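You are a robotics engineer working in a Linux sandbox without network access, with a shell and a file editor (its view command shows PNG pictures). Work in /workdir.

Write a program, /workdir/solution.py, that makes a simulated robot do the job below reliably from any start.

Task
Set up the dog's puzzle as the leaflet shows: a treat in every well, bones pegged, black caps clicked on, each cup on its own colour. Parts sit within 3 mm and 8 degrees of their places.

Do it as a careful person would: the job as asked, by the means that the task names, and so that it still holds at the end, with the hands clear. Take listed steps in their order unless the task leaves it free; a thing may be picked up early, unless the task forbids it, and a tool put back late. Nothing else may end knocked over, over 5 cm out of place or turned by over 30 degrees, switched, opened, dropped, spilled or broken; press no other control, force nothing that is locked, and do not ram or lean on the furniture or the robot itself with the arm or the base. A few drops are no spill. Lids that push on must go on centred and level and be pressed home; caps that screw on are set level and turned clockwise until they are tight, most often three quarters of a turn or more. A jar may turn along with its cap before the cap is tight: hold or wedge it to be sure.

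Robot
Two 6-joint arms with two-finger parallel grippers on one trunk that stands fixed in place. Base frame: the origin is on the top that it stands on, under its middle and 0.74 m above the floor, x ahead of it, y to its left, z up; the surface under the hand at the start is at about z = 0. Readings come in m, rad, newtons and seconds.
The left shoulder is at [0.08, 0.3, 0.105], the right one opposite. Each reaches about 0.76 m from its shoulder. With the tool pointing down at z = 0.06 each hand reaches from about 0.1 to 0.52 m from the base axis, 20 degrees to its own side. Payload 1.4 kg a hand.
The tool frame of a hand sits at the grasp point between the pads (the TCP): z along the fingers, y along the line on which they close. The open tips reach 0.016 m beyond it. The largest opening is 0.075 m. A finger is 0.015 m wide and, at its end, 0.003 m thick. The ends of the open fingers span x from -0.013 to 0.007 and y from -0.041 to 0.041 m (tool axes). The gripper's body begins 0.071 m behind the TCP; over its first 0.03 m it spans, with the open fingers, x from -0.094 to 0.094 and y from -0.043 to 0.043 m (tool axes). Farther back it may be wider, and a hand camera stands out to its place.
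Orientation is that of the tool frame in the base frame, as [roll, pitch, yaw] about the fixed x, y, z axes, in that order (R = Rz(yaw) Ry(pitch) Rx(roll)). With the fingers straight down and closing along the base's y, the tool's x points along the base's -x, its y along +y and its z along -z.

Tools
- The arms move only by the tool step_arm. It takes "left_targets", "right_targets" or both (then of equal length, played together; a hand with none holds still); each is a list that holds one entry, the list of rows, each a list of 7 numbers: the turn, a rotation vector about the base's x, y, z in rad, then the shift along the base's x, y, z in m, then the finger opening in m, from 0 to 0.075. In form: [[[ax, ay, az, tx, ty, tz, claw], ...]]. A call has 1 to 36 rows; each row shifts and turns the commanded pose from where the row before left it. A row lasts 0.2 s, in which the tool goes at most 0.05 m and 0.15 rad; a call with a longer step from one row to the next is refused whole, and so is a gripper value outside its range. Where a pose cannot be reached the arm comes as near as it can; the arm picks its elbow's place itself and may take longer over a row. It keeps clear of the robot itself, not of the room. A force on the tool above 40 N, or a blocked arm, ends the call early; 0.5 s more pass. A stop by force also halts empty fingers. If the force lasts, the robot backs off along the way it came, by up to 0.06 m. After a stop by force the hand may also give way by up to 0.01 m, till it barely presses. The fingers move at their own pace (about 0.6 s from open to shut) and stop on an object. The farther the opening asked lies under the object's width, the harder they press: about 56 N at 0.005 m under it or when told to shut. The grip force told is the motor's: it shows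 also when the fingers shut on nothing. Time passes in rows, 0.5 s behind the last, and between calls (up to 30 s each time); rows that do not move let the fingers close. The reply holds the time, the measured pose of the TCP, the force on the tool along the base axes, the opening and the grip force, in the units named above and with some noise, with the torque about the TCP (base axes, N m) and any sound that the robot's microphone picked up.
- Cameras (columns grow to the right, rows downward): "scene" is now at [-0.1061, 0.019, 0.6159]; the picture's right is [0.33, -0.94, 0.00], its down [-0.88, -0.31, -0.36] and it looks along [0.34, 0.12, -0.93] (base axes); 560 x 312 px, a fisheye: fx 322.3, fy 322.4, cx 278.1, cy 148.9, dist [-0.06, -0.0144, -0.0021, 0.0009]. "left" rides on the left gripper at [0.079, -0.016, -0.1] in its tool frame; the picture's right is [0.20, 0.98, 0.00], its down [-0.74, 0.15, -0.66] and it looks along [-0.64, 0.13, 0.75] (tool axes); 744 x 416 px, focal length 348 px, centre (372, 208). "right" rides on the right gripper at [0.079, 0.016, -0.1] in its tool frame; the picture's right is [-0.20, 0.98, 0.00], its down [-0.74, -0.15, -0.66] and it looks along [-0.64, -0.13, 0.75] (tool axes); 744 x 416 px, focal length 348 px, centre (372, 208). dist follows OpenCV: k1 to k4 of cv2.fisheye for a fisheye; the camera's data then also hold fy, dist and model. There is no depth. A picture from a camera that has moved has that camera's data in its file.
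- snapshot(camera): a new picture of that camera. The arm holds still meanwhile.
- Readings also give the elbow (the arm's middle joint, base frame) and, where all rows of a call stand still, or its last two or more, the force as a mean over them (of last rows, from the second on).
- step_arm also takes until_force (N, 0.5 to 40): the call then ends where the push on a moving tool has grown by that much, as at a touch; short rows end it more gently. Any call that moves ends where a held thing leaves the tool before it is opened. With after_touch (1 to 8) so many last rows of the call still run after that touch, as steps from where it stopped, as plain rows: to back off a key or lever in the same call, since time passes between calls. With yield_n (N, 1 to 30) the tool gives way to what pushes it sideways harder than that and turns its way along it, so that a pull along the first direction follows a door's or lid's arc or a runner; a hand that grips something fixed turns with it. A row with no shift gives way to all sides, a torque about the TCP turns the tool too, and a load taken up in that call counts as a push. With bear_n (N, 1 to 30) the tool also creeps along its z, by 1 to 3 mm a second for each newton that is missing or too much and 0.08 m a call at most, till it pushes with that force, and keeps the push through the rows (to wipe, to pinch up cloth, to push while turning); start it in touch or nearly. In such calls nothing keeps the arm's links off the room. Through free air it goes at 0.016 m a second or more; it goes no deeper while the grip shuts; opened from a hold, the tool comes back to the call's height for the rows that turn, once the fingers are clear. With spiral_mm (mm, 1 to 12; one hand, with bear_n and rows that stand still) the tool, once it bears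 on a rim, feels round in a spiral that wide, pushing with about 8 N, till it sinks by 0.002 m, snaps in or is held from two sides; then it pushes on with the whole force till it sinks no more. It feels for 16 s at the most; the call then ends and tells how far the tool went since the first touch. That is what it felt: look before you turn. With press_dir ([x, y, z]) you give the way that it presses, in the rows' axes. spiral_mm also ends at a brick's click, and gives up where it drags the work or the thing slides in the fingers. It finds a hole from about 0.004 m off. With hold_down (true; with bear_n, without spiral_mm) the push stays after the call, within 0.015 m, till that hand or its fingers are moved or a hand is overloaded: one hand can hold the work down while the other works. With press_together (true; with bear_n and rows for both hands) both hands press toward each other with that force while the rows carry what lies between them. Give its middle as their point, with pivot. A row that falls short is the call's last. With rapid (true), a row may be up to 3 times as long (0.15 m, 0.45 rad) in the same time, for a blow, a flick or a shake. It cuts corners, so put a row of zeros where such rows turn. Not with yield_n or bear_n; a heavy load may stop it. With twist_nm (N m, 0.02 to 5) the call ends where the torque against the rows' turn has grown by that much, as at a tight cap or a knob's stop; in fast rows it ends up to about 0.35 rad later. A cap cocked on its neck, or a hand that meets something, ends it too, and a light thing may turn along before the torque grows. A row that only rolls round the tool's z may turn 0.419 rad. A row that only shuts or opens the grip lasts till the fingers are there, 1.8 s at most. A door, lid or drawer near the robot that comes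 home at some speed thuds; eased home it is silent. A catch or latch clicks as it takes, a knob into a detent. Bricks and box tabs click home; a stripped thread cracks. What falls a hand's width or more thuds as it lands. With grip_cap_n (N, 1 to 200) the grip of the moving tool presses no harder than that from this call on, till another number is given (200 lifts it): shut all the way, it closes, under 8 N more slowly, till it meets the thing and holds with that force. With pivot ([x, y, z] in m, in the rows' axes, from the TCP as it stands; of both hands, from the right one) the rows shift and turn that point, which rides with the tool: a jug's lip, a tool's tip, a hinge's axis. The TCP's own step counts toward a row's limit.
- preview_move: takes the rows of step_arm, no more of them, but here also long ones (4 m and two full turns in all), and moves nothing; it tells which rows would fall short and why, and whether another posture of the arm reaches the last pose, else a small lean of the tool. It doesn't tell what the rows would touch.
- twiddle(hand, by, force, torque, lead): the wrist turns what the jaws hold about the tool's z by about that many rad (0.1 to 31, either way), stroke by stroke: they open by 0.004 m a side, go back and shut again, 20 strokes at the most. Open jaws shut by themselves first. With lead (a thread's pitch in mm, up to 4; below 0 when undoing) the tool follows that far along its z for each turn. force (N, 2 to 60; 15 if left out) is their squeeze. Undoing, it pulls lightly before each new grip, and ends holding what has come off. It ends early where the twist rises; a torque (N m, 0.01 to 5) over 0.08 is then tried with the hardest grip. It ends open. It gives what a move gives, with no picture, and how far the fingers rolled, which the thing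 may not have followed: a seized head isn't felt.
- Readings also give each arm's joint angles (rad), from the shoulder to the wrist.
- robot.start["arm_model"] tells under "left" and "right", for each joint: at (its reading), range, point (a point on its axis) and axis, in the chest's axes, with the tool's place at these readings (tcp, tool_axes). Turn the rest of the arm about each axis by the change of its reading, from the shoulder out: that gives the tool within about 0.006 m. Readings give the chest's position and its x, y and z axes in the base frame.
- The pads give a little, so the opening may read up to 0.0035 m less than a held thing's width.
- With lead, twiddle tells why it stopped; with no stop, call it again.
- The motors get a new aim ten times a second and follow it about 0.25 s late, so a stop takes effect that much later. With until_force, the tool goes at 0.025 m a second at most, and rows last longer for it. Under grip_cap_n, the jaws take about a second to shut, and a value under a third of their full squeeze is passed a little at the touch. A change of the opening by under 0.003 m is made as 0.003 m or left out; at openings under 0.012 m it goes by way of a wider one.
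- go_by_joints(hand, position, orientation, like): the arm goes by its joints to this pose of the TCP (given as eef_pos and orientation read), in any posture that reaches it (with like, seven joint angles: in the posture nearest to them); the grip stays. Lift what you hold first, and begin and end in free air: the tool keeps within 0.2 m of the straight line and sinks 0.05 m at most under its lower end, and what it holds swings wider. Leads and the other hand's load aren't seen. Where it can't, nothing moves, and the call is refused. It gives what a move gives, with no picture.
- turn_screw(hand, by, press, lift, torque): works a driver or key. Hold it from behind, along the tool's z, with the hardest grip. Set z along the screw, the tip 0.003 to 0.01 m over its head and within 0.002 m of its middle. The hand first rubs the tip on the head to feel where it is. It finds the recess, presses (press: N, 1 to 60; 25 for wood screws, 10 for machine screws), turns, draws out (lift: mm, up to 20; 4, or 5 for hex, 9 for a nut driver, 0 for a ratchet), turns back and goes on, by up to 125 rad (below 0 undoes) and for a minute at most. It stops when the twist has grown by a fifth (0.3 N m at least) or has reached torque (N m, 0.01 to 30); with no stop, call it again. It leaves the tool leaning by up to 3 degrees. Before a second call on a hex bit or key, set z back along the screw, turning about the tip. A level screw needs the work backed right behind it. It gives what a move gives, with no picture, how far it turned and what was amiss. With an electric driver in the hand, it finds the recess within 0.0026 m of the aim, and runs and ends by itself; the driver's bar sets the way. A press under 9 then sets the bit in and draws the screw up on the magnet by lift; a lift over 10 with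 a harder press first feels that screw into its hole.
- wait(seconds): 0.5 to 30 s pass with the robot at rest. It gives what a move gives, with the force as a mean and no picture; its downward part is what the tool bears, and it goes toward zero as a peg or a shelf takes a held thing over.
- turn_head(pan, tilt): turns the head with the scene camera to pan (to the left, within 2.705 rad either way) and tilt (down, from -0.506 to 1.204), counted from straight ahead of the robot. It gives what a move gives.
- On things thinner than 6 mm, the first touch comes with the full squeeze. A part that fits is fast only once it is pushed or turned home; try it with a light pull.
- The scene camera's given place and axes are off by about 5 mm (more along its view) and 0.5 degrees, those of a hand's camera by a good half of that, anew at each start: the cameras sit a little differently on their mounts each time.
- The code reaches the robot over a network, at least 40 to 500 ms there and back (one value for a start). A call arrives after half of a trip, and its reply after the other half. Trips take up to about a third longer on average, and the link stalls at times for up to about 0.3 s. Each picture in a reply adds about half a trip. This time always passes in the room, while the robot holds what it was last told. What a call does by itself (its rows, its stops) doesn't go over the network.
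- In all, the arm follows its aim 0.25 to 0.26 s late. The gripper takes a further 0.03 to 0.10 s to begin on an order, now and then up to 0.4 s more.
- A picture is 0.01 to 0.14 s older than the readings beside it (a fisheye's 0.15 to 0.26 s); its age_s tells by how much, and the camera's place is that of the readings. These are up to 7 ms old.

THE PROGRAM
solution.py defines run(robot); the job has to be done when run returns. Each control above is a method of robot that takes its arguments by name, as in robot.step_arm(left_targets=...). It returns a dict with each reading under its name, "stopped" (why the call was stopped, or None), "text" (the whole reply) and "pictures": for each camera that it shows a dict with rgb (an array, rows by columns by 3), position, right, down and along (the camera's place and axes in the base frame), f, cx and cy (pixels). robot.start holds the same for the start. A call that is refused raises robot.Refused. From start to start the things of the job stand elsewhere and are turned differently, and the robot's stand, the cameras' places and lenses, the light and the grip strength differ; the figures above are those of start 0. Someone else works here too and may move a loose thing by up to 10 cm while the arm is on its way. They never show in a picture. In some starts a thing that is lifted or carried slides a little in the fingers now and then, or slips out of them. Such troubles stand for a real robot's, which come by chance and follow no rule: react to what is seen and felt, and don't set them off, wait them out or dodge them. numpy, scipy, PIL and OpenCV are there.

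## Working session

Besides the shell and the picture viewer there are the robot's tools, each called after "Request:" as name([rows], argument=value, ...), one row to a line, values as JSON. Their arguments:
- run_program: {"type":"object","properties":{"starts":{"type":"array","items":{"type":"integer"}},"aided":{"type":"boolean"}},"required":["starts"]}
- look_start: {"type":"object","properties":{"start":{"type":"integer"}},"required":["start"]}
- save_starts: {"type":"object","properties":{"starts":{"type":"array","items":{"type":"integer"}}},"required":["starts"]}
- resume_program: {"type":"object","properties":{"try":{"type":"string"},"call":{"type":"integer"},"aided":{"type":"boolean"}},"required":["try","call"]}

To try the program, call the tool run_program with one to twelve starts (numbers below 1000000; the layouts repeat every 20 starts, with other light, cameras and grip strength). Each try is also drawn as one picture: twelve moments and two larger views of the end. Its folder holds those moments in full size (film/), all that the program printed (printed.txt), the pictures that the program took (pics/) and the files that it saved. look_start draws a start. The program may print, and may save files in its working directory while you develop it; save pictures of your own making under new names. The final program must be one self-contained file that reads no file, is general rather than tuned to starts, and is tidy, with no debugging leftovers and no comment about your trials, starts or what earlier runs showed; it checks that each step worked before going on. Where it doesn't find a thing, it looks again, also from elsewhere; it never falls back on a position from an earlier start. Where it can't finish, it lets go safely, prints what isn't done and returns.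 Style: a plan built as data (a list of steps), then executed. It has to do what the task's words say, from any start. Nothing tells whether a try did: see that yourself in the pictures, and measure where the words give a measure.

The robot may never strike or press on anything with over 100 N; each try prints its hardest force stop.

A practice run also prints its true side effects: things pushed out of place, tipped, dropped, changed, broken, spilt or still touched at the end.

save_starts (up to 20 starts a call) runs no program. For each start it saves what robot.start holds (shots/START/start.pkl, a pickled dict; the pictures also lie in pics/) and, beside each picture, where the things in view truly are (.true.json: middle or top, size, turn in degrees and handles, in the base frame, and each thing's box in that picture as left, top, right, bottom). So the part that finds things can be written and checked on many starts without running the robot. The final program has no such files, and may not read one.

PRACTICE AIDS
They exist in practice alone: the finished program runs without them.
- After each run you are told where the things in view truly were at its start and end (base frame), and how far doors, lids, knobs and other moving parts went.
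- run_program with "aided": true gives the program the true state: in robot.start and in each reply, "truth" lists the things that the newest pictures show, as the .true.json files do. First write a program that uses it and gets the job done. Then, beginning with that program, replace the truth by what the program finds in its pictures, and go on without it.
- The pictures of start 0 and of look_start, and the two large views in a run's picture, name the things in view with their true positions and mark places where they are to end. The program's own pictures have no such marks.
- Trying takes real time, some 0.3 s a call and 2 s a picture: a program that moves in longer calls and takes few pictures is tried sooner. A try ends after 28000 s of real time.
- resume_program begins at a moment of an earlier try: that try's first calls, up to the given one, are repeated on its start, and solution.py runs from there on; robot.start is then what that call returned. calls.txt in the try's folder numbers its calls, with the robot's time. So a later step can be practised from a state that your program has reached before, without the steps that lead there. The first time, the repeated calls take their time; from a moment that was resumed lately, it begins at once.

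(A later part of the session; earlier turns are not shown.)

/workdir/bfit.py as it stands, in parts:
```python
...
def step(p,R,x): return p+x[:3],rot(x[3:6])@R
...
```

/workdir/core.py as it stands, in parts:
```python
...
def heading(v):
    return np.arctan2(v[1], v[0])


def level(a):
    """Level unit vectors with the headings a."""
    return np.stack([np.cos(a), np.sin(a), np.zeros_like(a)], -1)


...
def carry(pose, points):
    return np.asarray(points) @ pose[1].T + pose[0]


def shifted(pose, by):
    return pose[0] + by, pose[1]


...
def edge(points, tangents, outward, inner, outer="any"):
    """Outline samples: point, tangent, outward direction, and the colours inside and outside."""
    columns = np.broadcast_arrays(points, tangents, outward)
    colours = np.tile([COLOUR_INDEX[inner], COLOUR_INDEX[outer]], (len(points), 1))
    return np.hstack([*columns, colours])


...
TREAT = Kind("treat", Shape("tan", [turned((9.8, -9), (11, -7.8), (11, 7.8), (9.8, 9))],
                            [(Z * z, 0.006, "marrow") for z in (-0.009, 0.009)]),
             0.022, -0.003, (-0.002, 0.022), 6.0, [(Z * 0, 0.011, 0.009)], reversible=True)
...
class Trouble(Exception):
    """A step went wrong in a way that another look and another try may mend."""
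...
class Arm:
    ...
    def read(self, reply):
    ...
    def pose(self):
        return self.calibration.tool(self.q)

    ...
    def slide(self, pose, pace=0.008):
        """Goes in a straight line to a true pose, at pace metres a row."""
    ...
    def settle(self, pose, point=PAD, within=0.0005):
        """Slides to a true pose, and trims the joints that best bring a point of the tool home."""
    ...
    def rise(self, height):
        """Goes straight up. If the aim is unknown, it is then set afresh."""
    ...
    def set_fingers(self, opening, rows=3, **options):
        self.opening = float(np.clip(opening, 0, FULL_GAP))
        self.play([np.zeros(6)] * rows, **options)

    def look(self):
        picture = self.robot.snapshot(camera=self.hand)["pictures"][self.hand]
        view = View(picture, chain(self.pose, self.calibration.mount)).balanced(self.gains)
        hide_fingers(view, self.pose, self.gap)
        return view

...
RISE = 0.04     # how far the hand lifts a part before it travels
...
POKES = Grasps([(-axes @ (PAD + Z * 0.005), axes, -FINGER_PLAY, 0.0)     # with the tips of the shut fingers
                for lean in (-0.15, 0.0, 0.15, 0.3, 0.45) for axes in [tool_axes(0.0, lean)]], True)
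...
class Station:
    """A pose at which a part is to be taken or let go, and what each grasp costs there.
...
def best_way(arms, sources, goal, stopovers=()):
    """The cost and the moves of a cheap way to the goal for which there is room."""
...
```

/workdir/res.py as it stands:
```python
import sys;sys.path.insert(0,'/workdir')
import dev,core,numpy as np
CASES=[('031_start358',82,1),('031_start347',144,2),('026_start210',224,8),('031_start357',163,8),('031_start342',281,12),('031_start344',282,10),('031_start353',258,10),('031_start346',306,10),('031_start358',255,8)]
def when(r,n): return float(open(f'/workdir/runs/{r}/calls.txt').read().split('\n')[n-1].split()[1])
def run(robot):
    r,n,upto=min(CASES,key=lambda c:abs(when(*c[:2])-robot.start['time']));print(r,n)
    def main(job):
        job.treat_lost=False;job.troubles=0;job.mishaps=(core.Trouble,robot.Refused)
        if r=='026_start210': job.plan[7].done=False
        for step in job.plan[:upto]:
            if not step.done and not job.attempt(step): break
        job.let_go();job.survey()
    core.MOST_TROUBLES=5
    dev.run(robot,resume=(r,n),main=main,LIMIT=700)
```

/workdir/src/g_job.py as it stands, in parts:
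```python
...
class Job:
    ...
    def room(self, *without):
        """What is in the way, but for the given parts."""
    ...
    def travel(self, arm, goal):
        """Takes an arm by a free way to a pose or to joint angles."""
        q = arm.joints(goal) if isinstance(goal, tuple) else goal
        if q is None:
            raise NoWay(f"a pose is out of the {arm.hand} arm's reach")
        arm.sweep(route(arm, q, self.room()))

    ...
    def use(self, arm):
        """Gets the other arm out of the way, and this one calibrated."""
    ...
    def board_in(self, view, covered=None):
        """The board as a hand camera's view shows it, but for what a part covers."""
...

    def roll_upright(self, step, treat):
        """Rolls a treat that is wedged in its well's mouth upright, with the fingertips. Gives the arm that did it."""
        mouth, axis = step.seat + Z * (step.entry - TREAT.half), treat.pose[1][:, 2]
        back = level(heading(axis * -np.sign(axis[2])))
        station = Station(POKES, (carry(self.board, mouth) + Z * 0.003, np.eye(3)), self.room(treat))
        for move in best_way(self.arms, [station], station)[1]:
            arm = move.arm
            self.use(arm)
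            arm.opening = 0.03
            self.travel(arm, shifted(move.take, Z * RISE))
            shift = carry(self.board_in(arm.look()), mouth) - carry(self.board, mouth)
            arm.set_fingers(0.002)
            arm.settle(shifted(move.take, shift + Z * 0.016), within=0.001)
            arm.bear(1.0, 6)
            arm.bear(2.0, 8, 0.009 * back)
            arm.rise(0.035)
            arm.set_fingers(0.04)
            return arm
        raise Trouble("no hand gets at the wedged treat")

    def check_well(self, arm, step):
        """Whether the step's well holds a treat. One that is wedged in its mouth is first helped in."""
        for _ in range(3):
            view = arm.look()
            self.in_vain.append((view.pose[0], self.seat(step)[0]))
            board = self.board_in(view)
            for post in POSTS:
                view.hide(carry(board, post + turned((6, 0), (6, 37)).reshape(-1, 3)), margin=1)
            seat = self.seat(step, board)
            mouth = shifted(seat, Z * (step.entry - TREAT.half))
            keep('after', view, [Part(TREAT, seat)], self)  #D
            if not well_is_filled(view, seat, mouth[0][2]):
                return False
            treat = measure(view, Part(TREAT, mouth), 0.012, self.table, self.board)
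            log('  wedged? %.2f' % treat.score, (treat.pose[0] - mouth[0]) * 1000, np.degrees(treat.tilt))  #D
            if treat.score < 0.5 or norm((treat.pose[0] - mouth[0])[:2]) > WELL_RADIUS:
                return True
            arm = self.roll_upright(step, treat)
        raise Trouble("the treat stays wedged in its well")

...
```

```bash
cd /workdir; cat src/c_arm.py; cat src/bb_shapes.py | head -150
```

```text
# ----------------------------------------------------------------------------------- the arms

class Trouble(Exception):
    """A step went wrong in a way that another look and another try may mend."""


class NoWay(Trouble):
    """An arm can't get somewhere; it hasn't moved."""


class Calibration:
    """Where an arm's tool truly is, from its readings.

    The unknowns are the joints' zero errors, their sag under gravity, the hand camera's mount,
    and how far the board lies from where it is taken to be.
    """
    ZERO, SAG, MOUNT, STAND = slice(0, 6), slice(6, 12), slice(12, 18), slice(18, 21)
    USUAL = np.concatenate([np.zeros(6), [0, 0.0012, 0.003, 0.008, 0.012, 0], np.zeros(9)])
    PRIOR = spread(*[0.03] * 6, 1e-5, 0.001, 0.003, 0.008, 0.015, 0.005,
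                   *[0.003] * 3, *[0.005] * 3, 0.005, 0.005, 0.0008)
    SCATTER = np.diag([0.0004] * 3 + [0.0015] * 3) ** 2

    def __init__(self, hand):
        self.hand = hand
        self.values = self.USUAL.copy()
        self.information = self.PRIOR
        self.sightings = []
        self.mount_seen = []

    @property
    def mount(self):
        return nudged(CAMERA_MOUNT[self.hand], self.values[self.MOUNT])

    def joint_errors(self, q):
        return self.values[self.ZERO] + self.values[self.SAG] * gravity_torques(self.hand, q)

    def tool(self, q):
        return shifted(forward(self.hand, q + self.joint_errors(q)), self.values[self.STAND])

    def joints(self, pose):
        """The readings at which the tool truly has this pose."""
        q = solve_joints(self.hand, shifted(pose, -self.values[self.STAND]))
        return q - self.joint_errors(q - self.values[self.ZERO])

    def slopes(self, q):
        """How the camera's pose changes with each unknown."""
        by_joint = jacobian(self.hand, q, self.mount[0])
        by_mount = np.kron(np.eye(2), self.tool(q)[1])
        return np.hstack([by_joint, by_joint * gravity_torques(self.hand, q), by_mount, np.eye(6, 3)])

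    def update(self):
        for _ in range(3):
            lhs, rhs = self.PRIOR.copy(), self.PRIOR @ (self.USUAL - self.values)
            for mount, doubt in self.mount_seen:
                weight = np.linalg.inv(doubt)
                lhs[self.MOUNT, self.MOUNT] += weight
                rhs[self.MOUNT] += weight @ difference(mount, self.mount)
            for q, camera, doubt in self.sightings:
                miss = difference(camera, chain(self.tool(q), self.mount))
                rows, weight = self.slopes(q), np.linalg.inv(doubt + self.SCATTER)
                weight /= (1 + miss @ weight @ miss / 40) ** (len(self.sightings) > 5)
                lhs += rows.T @ weight @ rows
                rhs += rows.T @ weight @ miss
            self.values = self.values + np.linalg.solve(lhs, rhs)
            self.information = lhs


class Arm:
    """Moves one arm to true poses. Friction leaves each joint behind its aim, so the aim leads."""
    LIMIT_MARGIN = 0.04

    def __init__(self, robot, hand):
        self.robot, self.hand = robot, hand
        self.calibration = Calibration(hand)
        self.lead = np.array([[-0.009, -0.022, -0.019, -0.014, -0.012, -0.011],
                              [0.009, 0.017, 0.013, 0.012, 0.013, 0.011]])
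        self.opening = FULL_GAP
        self.gains = 1.0        # the camera's white balance
        self.held = None
        self.heard = ""
        self.adrift = False     # whether a push or a stop has left the aim unknown
        self.refused = []       # postures that it couldn't get to
        self.read(robot.start)
        self.aim = self.q.copy()

    def read(self, reply):
        axes = Rotation.from_euler("xyz", reply[f"{self.hand}_orientation"]).as_matrix()
        q = solve_joints(self.hand, (np.array(reply[f"{self.hand}_eef_pos"]), axes))
        self.q = np.delete(reply[f"{self.hand}_joint angles"], 2) if np.isnan(q).any() else q
        self.gap = reply[f"{self.hand}_finger_gap"]
        self.force = np.array(reply[f"{self.hand}_force"])  #D
        self.heard += str(reply.get("heard", ""))
        self.reply = reply

    @property
    def pose(self):
        return self.calibration.tool(self.q)

    def joints(self, pose, spare=0.0):
        """The readings for a true pose, or None where it is out of reach."""
        q = self.calibration.joints(pose)
        return q if joint_margins(q).min() > self.LIMIT_MARGIN + spare else None

    def play(self, rows, **options):
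        """Plays rows of a shift and a turn each."""
        for first in range(0, len(rows), 36):
            call = [[float(v) for v in (*row[3:], *row[:3], self.opening)] for row in rows[first:first + 36]]
            self.read(self.robot.step_arm(**{f"{self.hand}_targets": [call]}, **options))
            if self.reply["stopped"] or "out of reach" in self.reply["text"]:
                self.adrift = True
                self.refused += [self.q] * ("out of reach" in self.reply["text"])
                raise Trouble(f"the {self.hand} arm stopped: {self.reply['stopped'] or 'out of reach'}")

    def send(self, aims):
        """Plays joint aims, one a row."""
        poses = [forward(self.hand, q) for q in [self.aim, *aims]]
        rows = []
        for a, b in zip(poses, poses[1:]):
            step = difference(b, a)
            pieces = int(np.ceil(max(norm(step[:3]) / 0.048, norm(step[3:]) / 0.145, 1e-9)))
            rows += [step / pieces] * pieces
        self.play(rows)
        self.aim = np.array(aims[-1])

    def follow(self, path):
        """Goes through joint readings, one a row, and leaves each aim where friction holds the joint best."""
        start, aim, at, aims = self.q, self.aim, self.q, []
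        sense, travel = np.zeros(6), np.zeros(6)
        needed = np.ptp([start, *path], axis=0) > 0.0015
        for q in path:
            moves = needed & (np.abs(q - at) > 0.0008)
            new_sense = np.where(moves, np.sign(q - at), sense)
            travel = np.where(new_sense == sense, travel, 0) + moves * np.abs(q - at)
            sense = new_sense
            lead = np.where(sense > 0, self.lead[1], self.lead[0])
            if not aims:
                aims.append(np.where(moves, at + 0.7 * lead, aim))
            aim = np.where(moves, q + lead, aim)
            at = np.where(moves, q, at)
            aims.append(aim)
        self.send(aims + [aim] * 4 + [at + self.lead.mean(0)])
        for j in np.flatnonzero(travel > 0.0008):
            side = int(sense[j] > 0)
            lead = np.clip((aim[j] - self.q[j]) * sense[j], 0.002, 0.045) * sense[j]
            self.lead[side, j] += 0.6 * (lead - self.lead[side, j])

    def sweep(self, stops):
        """Goes by its joints through the stops, easing in and out."""
        stops = np.array([self.q, *stops])
        lengths = [max(norm(difference(forward(self.hand, a), forward(self.hand, b))[:3]) / 0.035,
                       np.abs(a - b).max() / 0.11, 1e-3) for a, b in zip(stops, stops[1:])]
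        marks = np.concatenate([[0], np.cumsum(lengths)])
        count = int(np.ceil(marks[-1])) + 2
        pace = np.minimum(np.minimum(np.arange(count) + 0.7, np.arange(count)[::-1] + 0.4), 2)
        at = np.cumsum(pace) / pace.sum() * marks[-1]
        self.follow(np.stack([np.interp(at, marks, stops[:, j]) for j in range(6)], 1))

    def slide(self, pose, pace=0.008):
        """Goes in a straight line to a true pose, at pace metres a row."""
        start = self.pose
        step = difference(pose, start)
        count = int(np.ceil(max(norm(step[:3]) / pace, norm(step[3:]) / 0.08, 1e-9)))
        path = [self.calibration.joints(nudged(start, step * part)) for part in np.arange(1, count + 1) / count]
        if joint_margins(np.array(path)).min() < 0.02:
            raise Trouble(f"a pose is out of the {self.hand} arm's reach")
        self.follow(path)

    def settle(self, pose, point=PAD, within=0.0005):
        """Slides to a true pose, and trims the joints that best bring a point of the tool home."""
        weights = np.array([1, 1, 0.6, 0.07, 0.07, 0.05])
        if norm(difference(pose, self.pose) * weights) > 0.002:
            self.slide(pose)
        for _ in range(3):
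            miss = difference(chain(pose, (point, np.eye(3))), chain(self.pose, (point, np.eye(3)))) * weights
            log('   settle', miss[:3] / weights[:3] * 1000, np.degrees(miss[3:] / weights[3:]))  #D
            slopes, options = jacobian(self.hand, self.q, point) * weights[:, None], []
            for chosen in np.array(list(product((0, 1), repeat=6))):
                change = np.linalg.lstsq(slopes * chosen, miss, rcond=1e-3)[0]
                scatter = norm(slopes.T) * chosen * (0.0016 + 0.1 * np.abs(change))
                options.append((norm(np.append(miss - slopes @ change, scatter)), change))
            left, change = min(options, key=lambda option: option[0])
            if norm(miss) < within or left > 0.9 * norm(miss):
                return
            self.follow([self.q + change])

    def as_read(self, shift):
        """A true shift of the tool, as the readings would tell it."""
        slopes = jacobian(self.hand, self.q + self.calibration.joint_errors(self.q))
        return jacobian(self.hand, self.q) @ np.linalg.solve(slopes, np.append(shift, np.zeros(3)))

    def bear(self, force, rows, sideways=np.zeros(3), **options):
        """Lets the tool creep straight down till it pushes with the force."""
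        self.adrift = True
        try:
            self.play([self.as_read(sideways) / rows] * rows, bear_n=force,
                      press_dir=self.as_read(-Z)[:3].tolist(), **options)
        except Trouble as trouble:
            log('   bear:', trouble)  #D
            if "spiral_mm" not in options:
                raise
        log('   bear', force, options, self.force, self.reply['text'].split('head pan, tilt')[1].split('\n', 1)[1:])  #D

    def rise(self, height):
        """Goes straight up. If the aim is unknown, it is then set afresh."""
        if not self.adrift:
            return self.slide(shifted(self.pose, Z * height))
        goal = self.pose[0][2] + height
        with suppress(Trouble):
            for _ in range(3):
                left = goal - self.pose[0][2]
                if left > 0.006:
                    rows = int(left / 0.008) + 2
                    self.play([self.as_read(Z * (left + 0.006)) / rows] * rows)
        self.aim = self.q + self.lead.mean(0)
        position, axes = forward(self.hand, self.aim)
        self.read(self.robot.go_by_joints(hand=self.hand, position=position.tolist(),
                                          orientation=Rotation.from_matrix(axes).as_euler("xyz").tolist(),
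                                          like=list(self.reply[f"{self.hand}_joint angles"])))
        self.adrift = False
        log('   resync', 'short %.1f' % ((goal - self.pose[0][2]) * 1000), self.lead.ravel() * 1000)  #D

    def set_fingers(self, opening, rows=3, **options):
        self.opening = float(np.clip(opening, 0, FULL_GAP))
        self.play([np.zeros(6)] * rows, **options)

    def look(self):
        picture = self.robot.snapshot(camera=self.hand)["pictures"][self.hand]
        view = View(picture, chain(self.pose, self.calibration.mount)).balanced(self.gains)
        hide_fingers(view, self.pose, self.gap)
        return view

    def fit_mount(self, view):
        """Learns the camera's mount from where the empty fingers show in a view."""
        own = copy(view)
        own.pose, own.hidden = self.calibration.mount, np.zeros_like(view.hidden)
        fit = fit_outline([own], finger_outline(self.gap), ORIGIN, spread(*[0.004] * 3, *[0.005] * 3), (12, 8, 5, 3, 2))
        if fit.score > 0.35:
            self.calibration.mount_seen.append(camera_seen(own, fit, ORIGIN))
            self.calibration.update()
        return fit


# ----------------------------------------------------------------------------------- the parts

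class Shape:
    """A solid made of lofts (stacks of closed rings), with round marks on its faces."""
    VOXEL = 0.0005
    STRIDES = np.array([0.0015, 0.003, 0.005, 0.008, 0.012, 0.017, 0.023, 0.03])

    def __init__(self, colour, lofts, marks=(), glossy=False, spacing=0.0014):
        self.colour = colour
        self.corners = np.vstack([loft.reshape(-1, 3) for loft in lofts])
        self.low, self.high = self.corners.min(0), self.corners.max(0)
        edges = [part for loft in lofts for part in self.loft_edges(loft, spacing)]
        for centre, radius, inner in marks:
            facing = np.tile(Z * np.sign(centre[2] - self.low[2] - 0.001), (24, 1))
            edges.append(np.hstack([circle(centre, radius, 24, inner, colour), facing, -facing]))
        self.edges = np.vstack(edges)
        self.mark = self.edges[:, 10] == COLOUR_INDEX[colour]
        self.rim = glossy & (self.edges[:, 16] == 1)
        self.crease = self.rim | (np.abs(dot(self.edges[:, 11:14], self.edges[:, 14:])) < 0.3)
        self.solid = np.zeros(self.voxel(self.high)[::-1] + 2, np.uint8)
        for loft, layer in product(lofts, range(len(self.solid))):
            z, heights = self.low[2] + (layer - 1) * self.VOXEL, loft[:, 0, 2]
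            if heights[0] <= z <= heights[-1]:
                ring = np.array([np.interp(z, heights, v) for v in loft.reshape(len(loft), -1).T]).reshape(-1, 3)
                cv2.fillPoly(self.solid[layer], [np.int32(self.voxel(ring)[:, :2])], 1)
        self.solid = binary_erosion(self.solid, iterations=2)

    def voxel(self, points):
        return np.round((points - self.low) / self.VOXEL).astype(int) + 1

    def loft_edges(self, loft, spacing):
        ahead = np.roll(loft, -1, 1)
        sides = unit(np.cross(ahead[:-1] - loft[:-1], loft[1:] - loft[:-1]))
        faces = np.concatenate([[0 * loft[0] - Z], sides, [0 * loft[0] + Z]])
        for edges in ((loft, ahead, faces[:-1], faces[1:]), (loft[:-1], loft[1:], np.roll(sides, 1, 1), sides)):
            starts, ends, a, b = (v.reshape(-1, 3) for v in edges)
            counts = np.diff(np.round(np.cumsum(norm(ends - starts)) / spacing), prepend=0).astype(int)
            i = np.repeat(np.arange(len(counts)), counts)
            parts = np.concatenate([(np.arange(n) + 0.5) / n for n in counts])[:, None]
            samples = edge(starts[i] + (ends - starts)[i] * parts, unit(ends - starts)[i], unit(a + b)[i], self.colour)
            yield np.hstack([samples, a[i], b[i]])

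    def __call__(self, eye):
        """The outline as seen from an eye: silhouettes, sharp creases and marks."""
        rays = eye - self.edges[:, :3]
        a, b = dot(rays, self.edges[:, 11:14]) > 0, dot(rays, self.edges[:, 14:]) > 0
        chosen = np.where(self.mark, dot(unit(rays), self.edges[:, 11:14]) > 0.25, (a != b) | (a & self.crease))
        samples = self.edges[chosen, :11]
        samples[(a & b & self.rim)[chosen], 9] = COLOUR_INDEX["any"]
        samples[(a & b)[chosen], 10] = COLOUR_INDEX[self.colour]
        cells = self.voxel(samples[:, None, :3] + unit(rays[chosen])[:, None] * self.STRIDES[:, None])
        x, y, z = np.moveaxis(np.clip(cells, 0, np.array(self.solid.shape[::-1]) - 1), -1, 0)
        return samples[~self.solid[z, y, x].any(1)]


def turned(*profile, facets=40):
    """The loft of a round solid from its (radius, height) profile in mm."""
    return np.array([r * level(np.arange(facets) * 2 * np.pi / facets) + Z * z for r, z in profile]) / 1000


def bone_plate(half_width=15.35, lobe=(10.0, 48.7, 12.0), tab=(42.4, 10.6), thickness=7.0):
    across, along, radius = lobe
    arc = np.linspace(-np.arccos((half_width - across) / radius), np.arccos(-across / radius), 22)
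    quarter = [across, along, 0] + radius * level(arc)
    half = np.vstack([quarter, quarter[-2::-1] * [-1, 1, 1], [[-half_width, tab[1], 0], [-tab[0], tab[1], 0]]])
    ring = np.vstack([half, half[::-1] * [1, -1, 1]])
    return np.array([ring - Z * 12, ring + Z * (thickness - 12)]) / 1000


@dataclass(eq=False)
class Kind:
    """A kind of part. Its frame sits in the middle of its height, with z up its axis."""
    name: str
    shape: Shape
    width: float            # across the place where it is gripped
    floor: float            # how far down its axis the fingertips go, gripping from above
    waist: tuple            # where on its axis it is gripped from below, and its width there
    squeeze: float          # N
    bulk: list              # drums that hold it (centre, radius, half height), the gripped one first
    round: bool = True
    reversible: bool = False

    @property
    def half(self):
        return self.shape.high[2]


TAB_HOLE = np.array([-0.032, 0.0, -0.005])
TREAT = Kind("treat", Shape("tan", [turned((9.8, -9), (11, -7.8), (11, 7.8), (9.8, 9))],
                            [(Z * z, 0.006, "marrow") for z in (-0.009, 0.009)]),
             0.022, -0.003, (-0.002, 0.022), 6.0, [(Z * 0, 0.011, 0.009)], reversible=True)
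BONE = Kind("bone", Shape("ivory", [bone_plate(), turned((11.9, -5), (11.9, 12))],
                          [(Z * 0.012, 0.0053, "dark"), (TAB_HOLE, 0.0044, "dark")]),
            0.024, -0.002, (0.004, 0.024), 25.0,
            [(Z * 0.0035, 0.012, 0.0085), (TAB_HOLE - Z * 0.0035, 0.014, 0.0035)]
            + [(Y * y - Z * 0.0085, radius, 0.0035)
               for y, radius in ((-0.047, 0.023), (-0.02, 0.018), (0, 0.018), (0.02, 0.018), (0.047, 0.023))],
            round=False)
CAP = Kind("cap", Shape("glossy black", [turned((10.7, -9), (11.5, -8.2), (11.5, 7), (10.9, 8.4), (9.5, 9))],
                        [(Z * -0.009, 0.0052, "dark")]),
           0.023, -0.005, (-0.002, 0.023), 40.0, [(Z * 0, 0.0115, 0.009)])
PEG_LOFT = turned((3.2, -19), (3.8, -18.4), (3.8, -2), (6.8, -1.99), (8.9, 0.2), (8.9, 15.9), (8, 18.1), (5.8, 19))
PEG = Kind("peg", Shape("glossy orange", [PEG_LOFT]),
           0.018, 0.003, (0.008, 0.018), 25.0, [(Z * 0.008, 0.009, 0.011), (Z * -0.011, 0.004, 0.008)])
CUP_LOFT = turned((22, -21), (22, -10.2), (18.2, -2.5), (16.1, 19.5), (14.8, 21), facets=56)
CUPS = {colour: Kind(f"{colour} cup", Shape(colour, [CUP_LOFT], glossy=True),
                     0.035, 0.003, (-0.0145, 0.044), 12.0, [(Z * 0.009, 0.018, 0.012), (Z * -0.012, 0.022, 0.009)])
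        for colour in CUP_COLOURS}
KIT = {TREAT: 8, BONE: 2, CAP: 2, PEG: 2, **{cup: 1 for cup in CUPS.values()}}


@dataclass(eq=False)
class Part:
    kind: Kind
    pose: tuple
    score: float = 0.0
    doubt: float = 0.008    # how far off the pose may be
    sag: float = 0.0        # how much lower it is in the eyes of the arm that last looked at it

    @property
    def tilt(self):
        return angle_between(self.pose[1][:, 2], Z)

    @property
    def firm(self):
        """Whether it is surely there, and not just a shadow or a knot in the wood."""
        return self.doubt < 0.006 or self.score > (0.85 if self.kind in (TREAT, CAP) else 0.5)

    def columns(self):
        """Upright columns (x, y, radius, top, firmness) that hold the part."""
        up, flat = abs(np.cos(self.tilt)), np.sin(self.tilt)
        return [[*centre[:2], min(radius + half * flat, np.hypot(radius, half)) + self.doubt / 2,
                 centre[2] + half * up + radius * flat, self.firm]
                for middle, radius, half in self.kind.bulk for centre in [carry(self.pose, middle)]]


def resting(kind, place, axes):
    """The pose of a part that has these axes and whose lowest point is at the place's height."""
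    return place - Z * (kind.shape.corners @ axes[2]).min(), axes


def lying(kind, yaw):
    """The axes of a part on its side, with its top toward yaw."""
    return about_z(yaw) @ about_y(np.pi / 2 + 0.11 * (kind in CUPS.values()))
```

```bash
cd /workdir; ls runs | tail -5; cat runs/032*/printed.txt | cut -c1-220 | head -80; grep -n "WELL_RADIUS\|POKES\|^WELLS" src/*.py; grep -n -A14 "def well_is_filled" src/*.py
```

```text
031_start350
031_start353
031_start357
031_start358
032_start358
031_start358 82
calls 99 cpu 7 MB 182
src/b_vision.py:286:WELL_RADIUS, HOLE_RADIUS, CHAMFER = 0.01258, 0.00435, 0.00125
src/b_vision.py:287:WELLS = [(well, 0.0) for well in BONE_WELLS[::-1]] + [(ring, COLLAR_HEIGHT) for ring in RINGS[::-1]]   # with their rims
src/b_vision.py:298:        holes = [(well, WELL_RADIUS, 32) for well in BONE_WELLS] + [(hole, HOLE_RADIUS, 16) for hole in PEG_HOLES]
src/d_survey.py:361:        free.hide(carry(board, well + Z * rim + (WELL_RADIUS + 0.001) * level(np.arange(24) * np.pi / 12)), margin=1)
src/d_survey.py:465:    pixels = view.project(points[norm((mouth - seat[0])[:, :2]) < WELL_RADIUS - 0.002])
src/f_moves.py:43:POKES = Grasps([(-axes @ (PAD + Z * 0.005), axes, -FINGER_PLAY, 0.0)     # with the tips of the shut fingers
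src/g_job.py:600:        station = Station(POKES, (carry(self.board, mouth) + Z * 0.003, np.eye(3)), self.room(treat))
src/g_job.py:631:            if treat.score < 0.5 or norm((treat.pose[0] - mouth[0])[:2]) > WELL_RADIUS:
src/d_survey.py:459:def well_is_filled(view, seat, rim):
src/d_survey.py-460-    """Whether a well shows the warm colour of a treat's top, which may lie in deep shade."""
src/d_survey.py-461-    top = np.vstack([r * level(np.arange(16) * np.pi / 8) for r in (0.002, 0.004, 0.006, 0.008)]) + Z * TREAT.half
src/d_survey.py-462-    points = carry(seat, top)
src/d_survey.py-463-    rays = view.pose[0] - points
src/d_survey.py-464-    mouth = points + rays * (rim - points[:, 2:]) / rays[:, 2:]
src/d_survey.py-465-    pixels = view.project(points[norm((mouth - seat[0])[:, :2]) < WELL_RADIUS - 0.002])
src/d_survey.py-466-    pixels = pixels[view.shows(pixels)]
src/d_survey.py-467-    if len(pixels) < 8:
src/d_survey.py-468-        return False
src/d_survey.py-469-    red, _, blue = sample(view.rgb, pixels).T + 6
src/d_survey.py-470-    log('   well', len(pixels), np.percentile(red / blue, [10, 25, 50, 90]).round(2).tolist(), int(red.mean()))  #D
src/d_survey.py-471-    return np.percentile(red / blue, 25) > 1.3
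src/d_survey.py-472-
src/d_survey.py-473-
```

```bash
cd /workdir; sed -n 1,274p src/f_moves.py
```

```text
# --------------------------------------------------------------------------- grasps and routes

FINGER_PLAY = 0.012
RISE = 0.04     # how far the hand lifts a part before it travels
HOVER = 0.012   # how far above the board's fittings a part arrives


class Grasps:
    """Ways to grip a part: tool poses in the part's frame, by grasp and by spin round the axis of a round part.

    Each option is a tool pose, the part's width there, and a cost.
    """

    def __init__(self, options, round_part):
        points, axes, self.widths, self.costs = map(np.array, zip(*options))
        spins = np.array([about_z(a) for a in np.arange(24 if round_part else 1) * np.pi / 12])
        self.points, self.axes = np.einsum("sij,gj->gsi", spins, points), spins @ axes[:, None]


def grasp_options(kind):
    """Grips across a part. Small parts can also be taken by their ends or their top, and a fallen peg by its shank."""
    yaws = np.arange(1 if kind.round else 24) * np.pi / 12
    for pitch, yaw in product(np.radians(range(-175, 181, 5) if kind.round else range(-20, 41, 10)), yaws):
        axes = tool_axes(yaw, pitch)
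        drop = max(axes[2] @ (PAD - corner) for corner in (PAD_TIP_NEAR, PAD_TIP_FAR))
        height, width = (kind.floor + drop, kind.width) if abs(pitch) < 1.7 else kind.waist
        yield Z * height - axes @ PAD, axes, width, 0.4 * min(abs(pitch - 0.15), 1.0) ** 2
    ends = [(0.0, 0.2), (0.007, 0.6)] if kind in (TREAT, CAP) else [(0.0, 1.0)] * (kind is PEG)
    for side, (short, cost) in product((1, -1), ends):
        axes = about_x(side * np.pi / 2)
        yield -axes @ (PAD + Z * short), axes, 2 * kind.half, cost
    for pitch in np.radians(range(-20, 21, 10)) if kind in (TREAT, CAP) else ():
        axes = tool_axes(0.0, pitch)
        yield Z * (0.008 + 0.006 * abs(pitch)) - axes @ PAD, axes, kind.width, 3.0
    for pitch in np.radians(range(-120, -75, 10)) if kind is PEG else ():
        axes = tool_axes(0.0, pitch)
        yield Z * -0.013 - axes @ PAD, axes, 0.0076, 1.0


GRASPS = {kind: Grasps(grasp_options(kind), kind.round) for kind in KIT}
POKES = Grasps([(-axes @ (PAD + Z * 0.005), axes, -FINGER_PLAY, 0.0)     # with the tips of the shut fingers
                for lean in (-0.15, 0.0, 0.15, 0.3, 0.45) for axes in [tool_axes(0.0, lean)]], True)


def backed_off(tool, distance):
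    """The tool pose moved away from a part, halfway between straight up and back along the fingers."""
    return shifted(tool, unit(Z - tool[1][:, 2]) * distance)


def tightness(spare, least, enough):
    """Grows from 0 toward 1 as the room to spare shrinks, and is inf below the least."""
    return np.where(spare < least, np.inf, np.maximum(1 - spare / enough, 0) ** 2)


def crowding(arm, room, tool, gap, rise):
    """How tight the room is for the open hand at a pose and on its way there. A fingertip may brush the mat's edge."""
    points, cost = hand_points(gap), 0.0
    is_finger = points[:, 2] > -0.03
    way = tool, shifted(tool, Z * 0.005), backed_off(tool, RISE / 2), backed_off(tool, RISE), shifted(tool, Z * rise)
    for pose in way:
        q = arm.joints(pose)
        if q is None:
            return np.inf
        spare, over_mat = room_to_spare(room, arm, q, points)
        body, own = np.minimum(spare, over_mat)[~is_finger].min(), room_to_itself(arm.hand, q, gap)
        cost = max(cost, tightness(spare[is_finger].min(), 0.001, 0.0015 if pose is tool else 0.008) * 4
                   + tightness(over_mat[is_finger].min(), -0.006, 0.002) * 0.25
                   + tightness(body, 0.0005, 0.018) * 2.5 + tightness(body, 0.0005, SHADOW_ROOM) * 5
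                   + tightness(own, 0.003, 0.025) * 4 + tightness(own, 0.003, 0.009) * 10)
        if cost == np.inf:
            break
    return cost


class Station:
    """A pose at which a part is to be taken or let go, and what each grasp costs there.

    A cost is only a lower bound until tool() has checked the room for that grasp.
    """
    SOFT_MARGINS = np.array([0.3, 0.3, 0.5, 0.25, 0.3, 0.35])

    def __init__(self, grasps, pose, room, floor=0.0, rest=None, step=None):
        self.grasps, self.pose, self.room, self.floor, self.rest, self.step = grasps, pose, room, floor, rest, step
        self.rise = step.entry - step.fall + HOVER if step else RISE
        self.tables, self.tools = {}, {}

    def table(self, arm):
        """By grasp and spin, the arm's strain and its sum with the nearness of the floor; by grasp, the cost."""
        if arm not in self.tables:
            points, axes = carry(self.pose, self.grasps.points), self.pose[1] @ self.grasps.axes
            lean, most = np.arccos(np.clip(-axes[..., 2, 2], -1, 1)), self.step.lean if self.step else 1.1
            strains, upright = np.full(lean.shape, np.inf), lean < most
            points, axes, lean = points[upright], axes[upright], lean[upright]
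            slant = 0.5 * lean**2 + (lean / most) ** 4 + 6 * axes[:, 2, 1] ** 2
            strains[upright] = slant + self.strain(arm, points, axes)
            if self.rest is None:
                camera_rise = axes[:, 2] @ unit(CAMERA_MOUNT[arm.hand][0] - PAD)
                strains[upright] += 2 * tightness(camera_rise, 0.2 if self.step else -1, 0.55)
            bounds = strains.copy()
            over_floor = points[:, 2] + (axes[:, 2] @ BODY_POINTS.T).min(1) - self.floor
            bounds[upright] += tightness(over_floor, SHADOW_ROOM, 0.018) * 2.5
            self.tables[arm] = strains, bounds, bounds.min(1)
        return self.tables[arm]

    def strain(self, arm, points, axes):
        """How awkward tool poses are for an arm, at the part and above it. It likes to stay as it is."""
        values, cost = arm.calibration.values, 0.0
        for up in (0, self.rise):
            q = solve_joints(arm.hand, (points + Z * up - values[Calibration.STAND], axes)) - values[Calibration.ZERO]
            cost += tightness(joint_margins(q), 0.09, self.SOFT_MARGINS).sum(1) + 0.04 * np.nan_to_num(q[:, 5]) ** 2
            cost += 3 * sum(np.abs(q - refused).max(1) < 0.25 for refused in arm.refused)
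        if norm(arm.pose[0] - self.pose[0]) < 0.08:
            cost -= 0.7 * (np.einsum("nij,ij", axes, arm.pose[1]) > 1 + 2 * np.cos(0.3))
        return cost

    def costs(self, arm):
        return self.table(arm)[2]

    def tool(self, arm, grasp):
        """The tool pose of a grasp at its best spin."""
        if (arm, grasp) not in self.tools:
            (strains, bounds, costs), best = self.table(arm), (np.inf, None)
            for spin in np.argsort(bounds[grasp]):
                if bounds[grasp, spin] >= best[0]:
                    break
                tool = chain(self.pose, (self.grasps.points[grasp, spin], self.grasps.axes[grasp, spin]))
                gap = self.grasps.widths[grasp] + FINGER_PLAY
                cost = strains[grasp, spin] + crowding(arm, self.room, tool, gap, self.rise)
                best = min(best, (max(cost, bounds[grasp, spin]), tool), key=lambda option: option[0])
            costs[grasp], self.tools[arm, grasp] = best
        return self.tools[arm, grasp]


@dataclass
class Move:
    """Taking a part at one station and letting it go at another."""
    arm: Arm
    grasp: int
    source: Station
    goal: Station

    @property
    def take(self):
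        return self.source.tool(self.arm, self.grasp)

    @property
    def leave(self):
        return self.goal.tool(self.arm, self.grasp)

    @property
    def width(self):
        return self.source.grasps.widths[self.grasp]

    @property
    def cost(self):
        if self.take is None or self.leave is None:
            return np.inf
        return (self.source.costs(self.arm) + self.source.grasps.costs + self.goal.costs(self.arm))[self.grasp]


def likeliest_way(arms, sources, goal, stopovers):
    """The moves to the goal that are cheapest as far as is known: their cost, their tolls, and the moves.

    A stopover is a station to let go at, the station at which the part then rests, and a toll.
    """
    def costs(stations):
        return np.array([[station.costs(arm) for arm in arms] for station in stations])

    leaves, takes, tolls = zip((goal, goal, 0.0), *stopovers)
    leaving, taking = costs(leaves), costs(takes) + goal.grasps.costs
    to_go = leaving[0]
    for _ in range(3):
        after = np.append(0.0, (tolls + (taking + to_go).min((1, 2)))[1:])
        to_go = (leaving + after[:, None, None]).min(0)
    least, toll, moves = (costs(sources) + goal.grasps.costs + to_go).min(), 0.0, []
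    while least < np.inf and not (moves and moves[-1].goal is goal):
        totals = costs(sources) + goal.grasps.costs + to_go
        source, arm, grasp = np.unravel_index(totals.argmin(), totals.shape)
        stop = (leaving[:, arm, grasp] + after).argmin()
        moves.append(Move(arms[arm], grasp, sources[source], leaves[stop]))
        sources, toll = [takes[stop]], toll + tolls[stop]
    return least, toll, moves


def best_way(arms, sources, goal, stopovers=()):
    """The cost and the moves of a cheap way to the goal for which there is room."""
    best = np.inf, []
    for tried in range(600):
        least, cost, moves = likeliest_way(arms, sources, goal, stopovers)
        if least >= best[0] - 0.005 * tried:
            break
        for move in moves:
            cost += move.cost if cost < best[0] else np.inf
        best = min(best, (cost, moves), key=lambda way: way[0])
    log('  way %.2f after %d' % (best[0], tried), [(m.arm.hand[0], int(m.grasp), np.int32(m.goal.pose[0][:2] * 1000).tolist()) for m in best[1]])  #D
    return best


def viewpoints(arm, target, least):
    """Postures in which the hand camera sees a point beyond the fingers, from no nearer than least.

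    Gives the joints, the camera's places, and how poor each view is.
    """
    grid = np.meshgrid(np.arange(-0.9, 0.95, 0.15), np.arange(0.13, 0.52, 0.04), (0.1, 0.135, 0.17, 0.22, 0.28),
                       np.arange(-1.8, 1.85, 0.3), np.arange(-0.45, 0.95, 0.15))
    aside, radius, height, yaw, lean = (values.ravel() for values in grid)
    base, values, mount = arm_base(arm.hand), arm.calibration.values, arm.calibration.mount
    bearing = heading(target - base) + aside
    positions = base * [1, 1, 0] + level(bearing) * radius[:, None] + Z * height[:, None]
    axes = Rotation.from_euler("ZY", np.stack([bearing + yaw, np.pi - lean], 1)).as_matrix()
    eyes = positions + axes @ mount[0]
    local = np.einsum("nij,ni->nj", axes, target - eyes) @ mount[1]
    off_centre = norm((local[:, :2] / np.maximum(local[:, 2:], 0.01) - [0, -0.24]) * [1, 3.5])
    q = solve_joints(arm.hand, (positions - values[Calibration.STAND], axes)) - values[Calibration.ZERO]
    good = (off_centre < 0.6) & (norm(local) > least) & (joint_margins(q).min(1) > 0.15) & (q[:, 0] < 1.9)
    slant = 1 - unit(eyes - target)[:, 2]
    return q[good], eyes[good], (norm(local) + 0.08 * off_centre + 0.02 * np.abs(q[:, 5]) + 0.6 * slant**2)[good]


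def is_roomy(arm, q, room):
    spare = np.min(room_to_spare(room, arm, q, hand_points(FULL_GAP)))
    return min(spare, room_to_itself(arm.hand, q, FULL_GAP)) > 0.035


def tucked(arm, bearing, radius=0.27, height=0.2, lean=0.33):
    """The joints with the hand drawn in and up; the bearing counts outward from straight ahead."""
    yaw = bearing * SIDE[arm.hand]
    return arm.joints((arm_base(arm.hand) * [1, 1, 0] + level(yaw) * radius + Z * height, tool_axes(yaw, lean)))


def ways_out(arm, q):
    """Chains of stops that lead up and away from a posture."""
    position, axes = arm.calibration.tool(q)
    across = level(heading(position - arm_base(arm.hand)) - np.pi / 2)
    raised = (arm.joints((position + Z * 0.05, turn(across * lean) @ axes), 0.05) for lean in np.arange(0, 0.7, 0.1))
    raised = [stop for stop in raised if stop is not None][:1]
    bearing = max(-q[0], -1.2)
    tucks = [tucked(arm, bearing), tucked(arm, bearing, 0.35, 0.23, 0.7)]
    ways = [[], raised] + [[stop, np.append(0.9, stop[1:])] for stop in raised if stop[0] > 1.2]
    return ways + [way + [tuck] for tuck in tucks if tuck is not None for way in ways]


def route(arm, goal, room):
    """The stops of a short way to the goal's joints that keeps the hand and what it holds well clear."""
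    def spare(q):
        return min(np.min(room_to_spare(room, arm, q, points)), room_to_itself(arm.hand, q, gap) - 0.004)

    def leg(a, b):
        key = a.tobytes() + b.tobytes()
        if key not in legs:
            length = np.abs(a - b) @ [0.3, 0.3, 0.3, 0.2, 0.15, 0.08]
            spares = np.array([spare(q) for q in np.linspace(a, b, int(length / 0.02) + 3)[1:]])
            legs[key] = length + 0.03 + 0.5 * tightness(spares, least, 0.03).sum()
        return legs[key]

    def cost(stops):
        return sum(map(leg, [arm.q] + stops, stops))

    gap = max(arm.gap, arm.opening)
    points = hand_points(gap)
    if arm.held:
        corners = arm.held.kind.shape.corners
        points = np.vstack([points, carry(arm.held.pose, corners[::len(corners) // 60])])
    legs, least = {}, min(0.008, spare(arm.q) - 0.002, spare(goal) - 0.002)
    best = [goal]
    if cost(best) > 0.25:
        detours = (out + back[::-1] + [goal] for out in ways_out(arm, arm.q) for back in ways_out(arm, goal))
        best = min(detours, key=cost)
    if cost(best) == np.inf:
        arm.refused.append(goal)
        raise NoWay(f"the {arm.hand} arm has no free way")
    return best
```

```bash
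cd /workdir; ls runs/032_start358 runs/032_start358/pics | head -60; cat runs/032_start358/calls.txt | tail -22 | cut -c1-200; ls runs/032_start358/*.txt; cat lg.sh; ./lg.sh 032_start358 | cut -c1-220 | head -60
```

```text
runs/032_start358:
calls.txt
film
film.png
keep.pkl
log.pkl
log.txt
pics
printed.txt
solution.py
state_82.pkl

runs/032_start358/pics:
110_scene.json
110_scene.png
113_right.json
113_right.png
116_right.json
116_right.png
124_right.json
124_right.png
129_scene.json
129_scene.png
78 276.6 s step_arm
79 285.3 s step_arm
80 286.1 s step_arm
81 287.2 s wait
82 287.3 s snapshot
83 296.4 s step_arm
84 301.7 s step_arm
85 301.7 s snapshot
86 309.4 s step_arm
87 309.5 s snapshot
88 312.2 s step_arm
89 314.6 s step_arm
90 316.4 s step_arm
91 318.6 s step_arm
92 320.4 s step_arm
93 321.2 s go_by_joints
94 322.6 s step_arm
95 322.7 s snapshot
96 332.9 s step_arm
97 334.1 s step_arm
98 335.2 s wait
99 335.2 s snapshot
runs/032_start358/calls.txt
runs/032_start358/log.txt
runs/032_start358/printed.txt
#!/bin/bash
# lg.sh RUN [from [to]]
awk -v a=${2:-0} -v b=${3:-99999} '{n=$1;gsub(/[\[\]]/,"",n); if(n+0>=a && n+0<=b) print}' runs/$1/log.txt | grep -v "${X:-settle\|options\|calib\|direct\|  held\|  board\|resync\|  well}" | cut -c1-${W:-170}
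[82] == treat 1 cpu 0
[85]     truth-found [-0.7  0.6 13.3] tilt 63
[85]   wedged? 0.95 [-1.2 -0.3 -0.8] 63.529497928218
[85]   way 0.17 after 3 [('r', 2, [358, -33])]
[90]    bear 1.0 {} [2.1 1.6 1.3] []
[91]    bear 2.0 {} [3.1 1.9 0.3] []
[95]     truth-found [ 0.8 -0.1  2.7] tilt 90
[95]   wedged? 0.05 [-14.6 -16.1  19.2] 89.74050938170215
[99] end cpu 7
```

```bash
cd /workdir; cp -r src /tmp/src_poke1; python3 - <<'E'
from ed import *
f='src/g_job.py'
s=open(f).read()
a=s.index('    def roll_upright'); b=s.index('    def check_well')
s=s[:a]+'''    def roll_upright(self, step, treat):
        """Strokes a treat that is wedged in its well's mouth upright, by its highest edge. Gives the arm that did it."""
        mouth, axis = step.seat + Z * (step.entry - TREAT.half), treat.pose[1][:, 2]
        back = level(heading(axis * -np.sign(axis[2])))
        height = carry(treat.pose, TREAT.shape.corners)[:, 2].max() - 0.004 - treat.sag
        over_well = carry(self.board, mouth) * [1, 1, 0] + Z * height
        station = Station(POKES, (over_well, np.eye(3)), self.room(treat))
        for move in best_way(self.arms, [station], station)[1]:
            arm = move.arm
            self.use(arm)
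            arm.opening = 0.03
            self.travel(arm, shifted(move.take, Z * RISE))
            tool = shifted(move.take, carry(self.board_in(arm.look()), mouth) - carry(self.board, mouth))
            arm.set_fingers(0.002)
            arm.slide(shifted(tool, -0.017 * back + Z * 0.012))
            arm.settle(shifted(tool, -0.017 * back), within=0.0007)
            arm.slide(shifted(tool, 0.002 * back), pace=0.002)
            arm.rise(0.035)
            arm.set_fingers(0.04)
            return arm
        raise Trouble("no hand gets at the wedged treat")

'''+s[b:]
open(f,'w').write(s)
E
grep -n "sag" src/d_survey.py; grep -n "^PAD\|^PAD_TIP" src/*.py; sed -n '/^def measure(/,/^def /p' src/d_survey.py; ./build.sh; cp res.py solution.py
```

```text
428:        sag = min((height - lowest for height in heights), key=abs)
429:        part.sag = sag * (abs(sag) < 0.007)
430:        part.pose = shifted(part.pose, Z * part.sag)
431:        unlikely = (0.18 if kind.round else 0.06) if loose > 1 else 0.08 * loose + 0.15 * (abs(sag) > 0.004)
src/a_geometry.py:124:PAD = np.array([-0.002, 0.0, TIP - 0.005])
src/b_vision.py:332:PAD_TIP_NEAR, PAD_TIP_FAR = np.array([0.0052, 0.0005, TIP]), np.array([-0.0079, 0.0005, TIP])
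src/b_vision.py:333:PAD_ROOT_NEAR, PAD_ROOT_FAR = np.array([0.0052, 0.0005, -0.0395]), np.array([-0.0478, 0.0005, -0.0395])
def measure(view, guess, span, table, board):
    """The best fit of a part that lies within span of the guess, in any way in which it may rest."""
    kind, centre = guess.kind, guess.pose[0]
    pixel, pixels = view.project(centre), span * view.focal[0] / norm(centre - view.pose[0])

    def placed(axes, ground):
        height = resting(kind, Z * ground, axes)[0][2]
        start = view.on_plane(pixel, height), axes
        shifts, scores = search_shifts(view, kind.shape, start, pixels, max(2.0, pixels / 14))
        return scores.max(), (view.on_plane(pixel + shifts[scores.argmax()], height), axes)

    def fitted(pose, loose):
        part = refined(view, kind, pose, loose)
        lowest = carry(part.pose, kind.shape.corners)[:, 2].min()
        heights = table.heights(part.pose[0], board, 0.008 + kind.width * loose)
        sag = min((height - lowest for height in heights), key=abs)
        part.sag = sag * (abs(sag) < 0.007)
        part.pose = shifted(part.pose, Z * part.sag)
        unlikely = (0.18 if kind.round else 0.06) if loose > 1 else 0.08 * loose + 0.15 * (abs(sag) > 0.004)
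        buried = part.pose[0][2] < table.heights(part.pose[0], board, 0.004)[-1] - 0.005
        part.score -= unlikely + 0.5 * (buried or lowest > max(heights) + 0.02) + 0.2 * (kind is BONE and part.tilt > 2)
        if guess.doubt < 0.006 and not kind.reversible:
            part.score += 0.03 * part.pose[1][:, 2] @ guess.pose[1][:, 2]
        return part

    def best_of(ways, count, loose):
        options = sorted((placed(axes, ground) for axes, ground in ways), key=lambda option: -option[0])
        return [fitted(pose, loose) for _, pose in options[:count]]

    grounds = table.heights(centre, board, span + kind.width / 2)
    parts = best_of(product(attitudes(kind, True), grounds), 9, 0.0)
    if guess.doubt < 0.004:
        as_guessed = guess.pose[1], carry(guess.pose, kind.shape.corners)[:, 2].min()
        parts += best_of([as_guessed], 1, float(guess.tilt > 0.1))
    if len(grounds) > 1 or BOARD_TOP in grounds:
        base = np.eye(3) if kind.round else max(parts, key=lambda part: part.score).pose[1]
        leans = (0.25, 0.45, 0.65) if kind.round else (0.12, 0.25)
        leaning = [turn(level(a) * lean) @ base for a in np.arange(8) * np.pi / 4 for lean in leans]
        parts += best_of(product(leaning, grounds), 9, 1.0)
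    if max(part.score for part in parts) < (0.65 if kind.round else 0.45) and (BOARD_TOP in grounds or kind is BONE):
        pixels *= 1 + (kind is BONE)
        parts += best_of(product(tumbled(kind), {min(grounds[0], BOARD_TOP), grounds[-1]}), 14, 3.0)
    log('   options', *['%.2f t%d z%d' % (p.score, np.degrees(p.tilt), p.pose[0][2] * 1000) for p in parts])  #D
    return max(parts, key=lambda part: part.score)


def well_is_filled(view, seat, rim):
```

```bash
cd /workdir; cat t58.py; timeout 200 python3 t58.py | head -40
```

```text
from dev import *
import glob
for r in sorted(glob.glob('runs/0[12]*')+glob.glob('runs/031*')):
    r=r.split('/')[-1]
    if int(r[:3])<int(sys.argv[1]): continue
    try: K=kept(r)
    except Exception as e: print(r,'?',e);continue
    odd={}
    for tag,n,v,things,truth,board in K:
        for t in truth or []:
            if kind_of(t) is TREAT:
                c=np.array(t['centre']);l=carry(inverse(board),c)
                d=min(norm((l-w)[:2]) for w,_ in WELLS)
                if d<.009 and .0285<c[2]<.052 and tag!='held' and tag!='board': odd.setdefault((round(c[0],2),round(c[1],2)),[]).append((n,int(c[2]*1000),t['tilt']))
    if odd: print(r,{k:(v[0],v[-1],len(v)) for k,v in odd.items()})Traceback (most recent call last):
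  File "/workdir/t58.py", line 5, in <module>
    if int(r[:3])<int(sys.argv[1]): continue
                      ~~~~~~~~^^^
IndexError: list index out of range
```

```bash
cd /workdir; timeout 400 python3 t58.py 24 | cut -c1-250 | head -40
```

```text
026_start210 {(np.float64(0.25), np.float64(-0.13)): ((223, 40, 137), (431, 40, 137), 32)}
027_start301 ? [Errno 2] No such file or directory: '/workdir/runs/027_start301/keep.pkl'
027_start303 ? [Errno 2] No such file or directory: '/workdir/runs/027_start303/keep.pkl'
027_start305 ? [Errno 2] No such file or directory: '/workdir/runs/027_start305/keep.pkl'
027_start306 ? [Errno 2] No such file or directory: '/workdir/runs/027_start306/keep.pkl'
027_start309 ? [Errno 2] No such file or directory: '/workdir/runs/027_start309/keep.pkl'
027_start310 ? [Errno 2] No such file or directory: '/workdir/runs/027_start310/keep.pkl'
027_start311 ? [Errno 2] No such file or directory: '/workdir/runs/027_start311/keep.pkl'
027_start313 ? [Errno 2] No such file or directory: '/workdir/runs/027_start313/keep.pkl'
027_start314 ? [Errno 2] No such file or directory: '/workdir/runs/027_start314/keep.pkl'
027_start315 ? [Errno 2] No such file or directory: '/workdir/runs/027_start315/keep.pkl'
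027_start318 ? [Errno 2] No such file or directory: '/workdir/runs/027_start318/keep.pkl'
027_start319 ? [Errno 2] No such file or directory: '/workdir/runs/027_start319/keep.pkl'
028_start320 ? [Errno 2] No such file or directory: '/workdir/runs/028_start320/keep.pkl'
028_start322 ? [Errno 2] No such file or directory: '/workdir/runs/028_start322/keep.pkl'
028_start323 ? [Errno 2] No such file or directory: '/workdir/runs/028_start323/keep.pkl'
028_start324 ? [Errno 2] No such file or directory: '/workdir/runs/028_start324/keep.pkl'
028_start325 ? [Errno 2] No such file or directory: '/workdir/runs/028_start325/keep.pkl'
028_start327 ? [Errno 2] No such file or directory: '/workdir/runs/028_start327/keep.pkl'
028_start328 ? [Errno 2] No such file or directory: '/workdir/runs/028_start328/keep.pkl'
028_start330 ? [Errno 2] No such file or directory: '/workdir/runs/028_start330/keep.pkl'
028_start332 ? [Errno 2] No such file or directory: '/workdir/runs/028_start332/keep.pkl'
028_start334 ? [Errno 2] No such file or directory: '/workdir/runs/028_start334/keep.pkl'
028_start336 ? [Errno 2] No such file or directory: '/workdir/runs/028_start336/keep.pkl'
028_start337 ? [Errno 2] No such file or directory: '/workdir/runs/028_start337/keep.pkl'
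031_start347 {(np.float64(0.36), np.float64(-0.06)): ((144, 38, 80), (419, 29, 90), 40)}
031_start357 {(np.float64(0.31), np.float64(0.13)): ((163, 47, 90), (380, 47, 90), 67)}
031_start358 {(np.float64(0.36), np.float64(-0.03)): ((82, 39, 63), (354, 40, 66), 48)}
```

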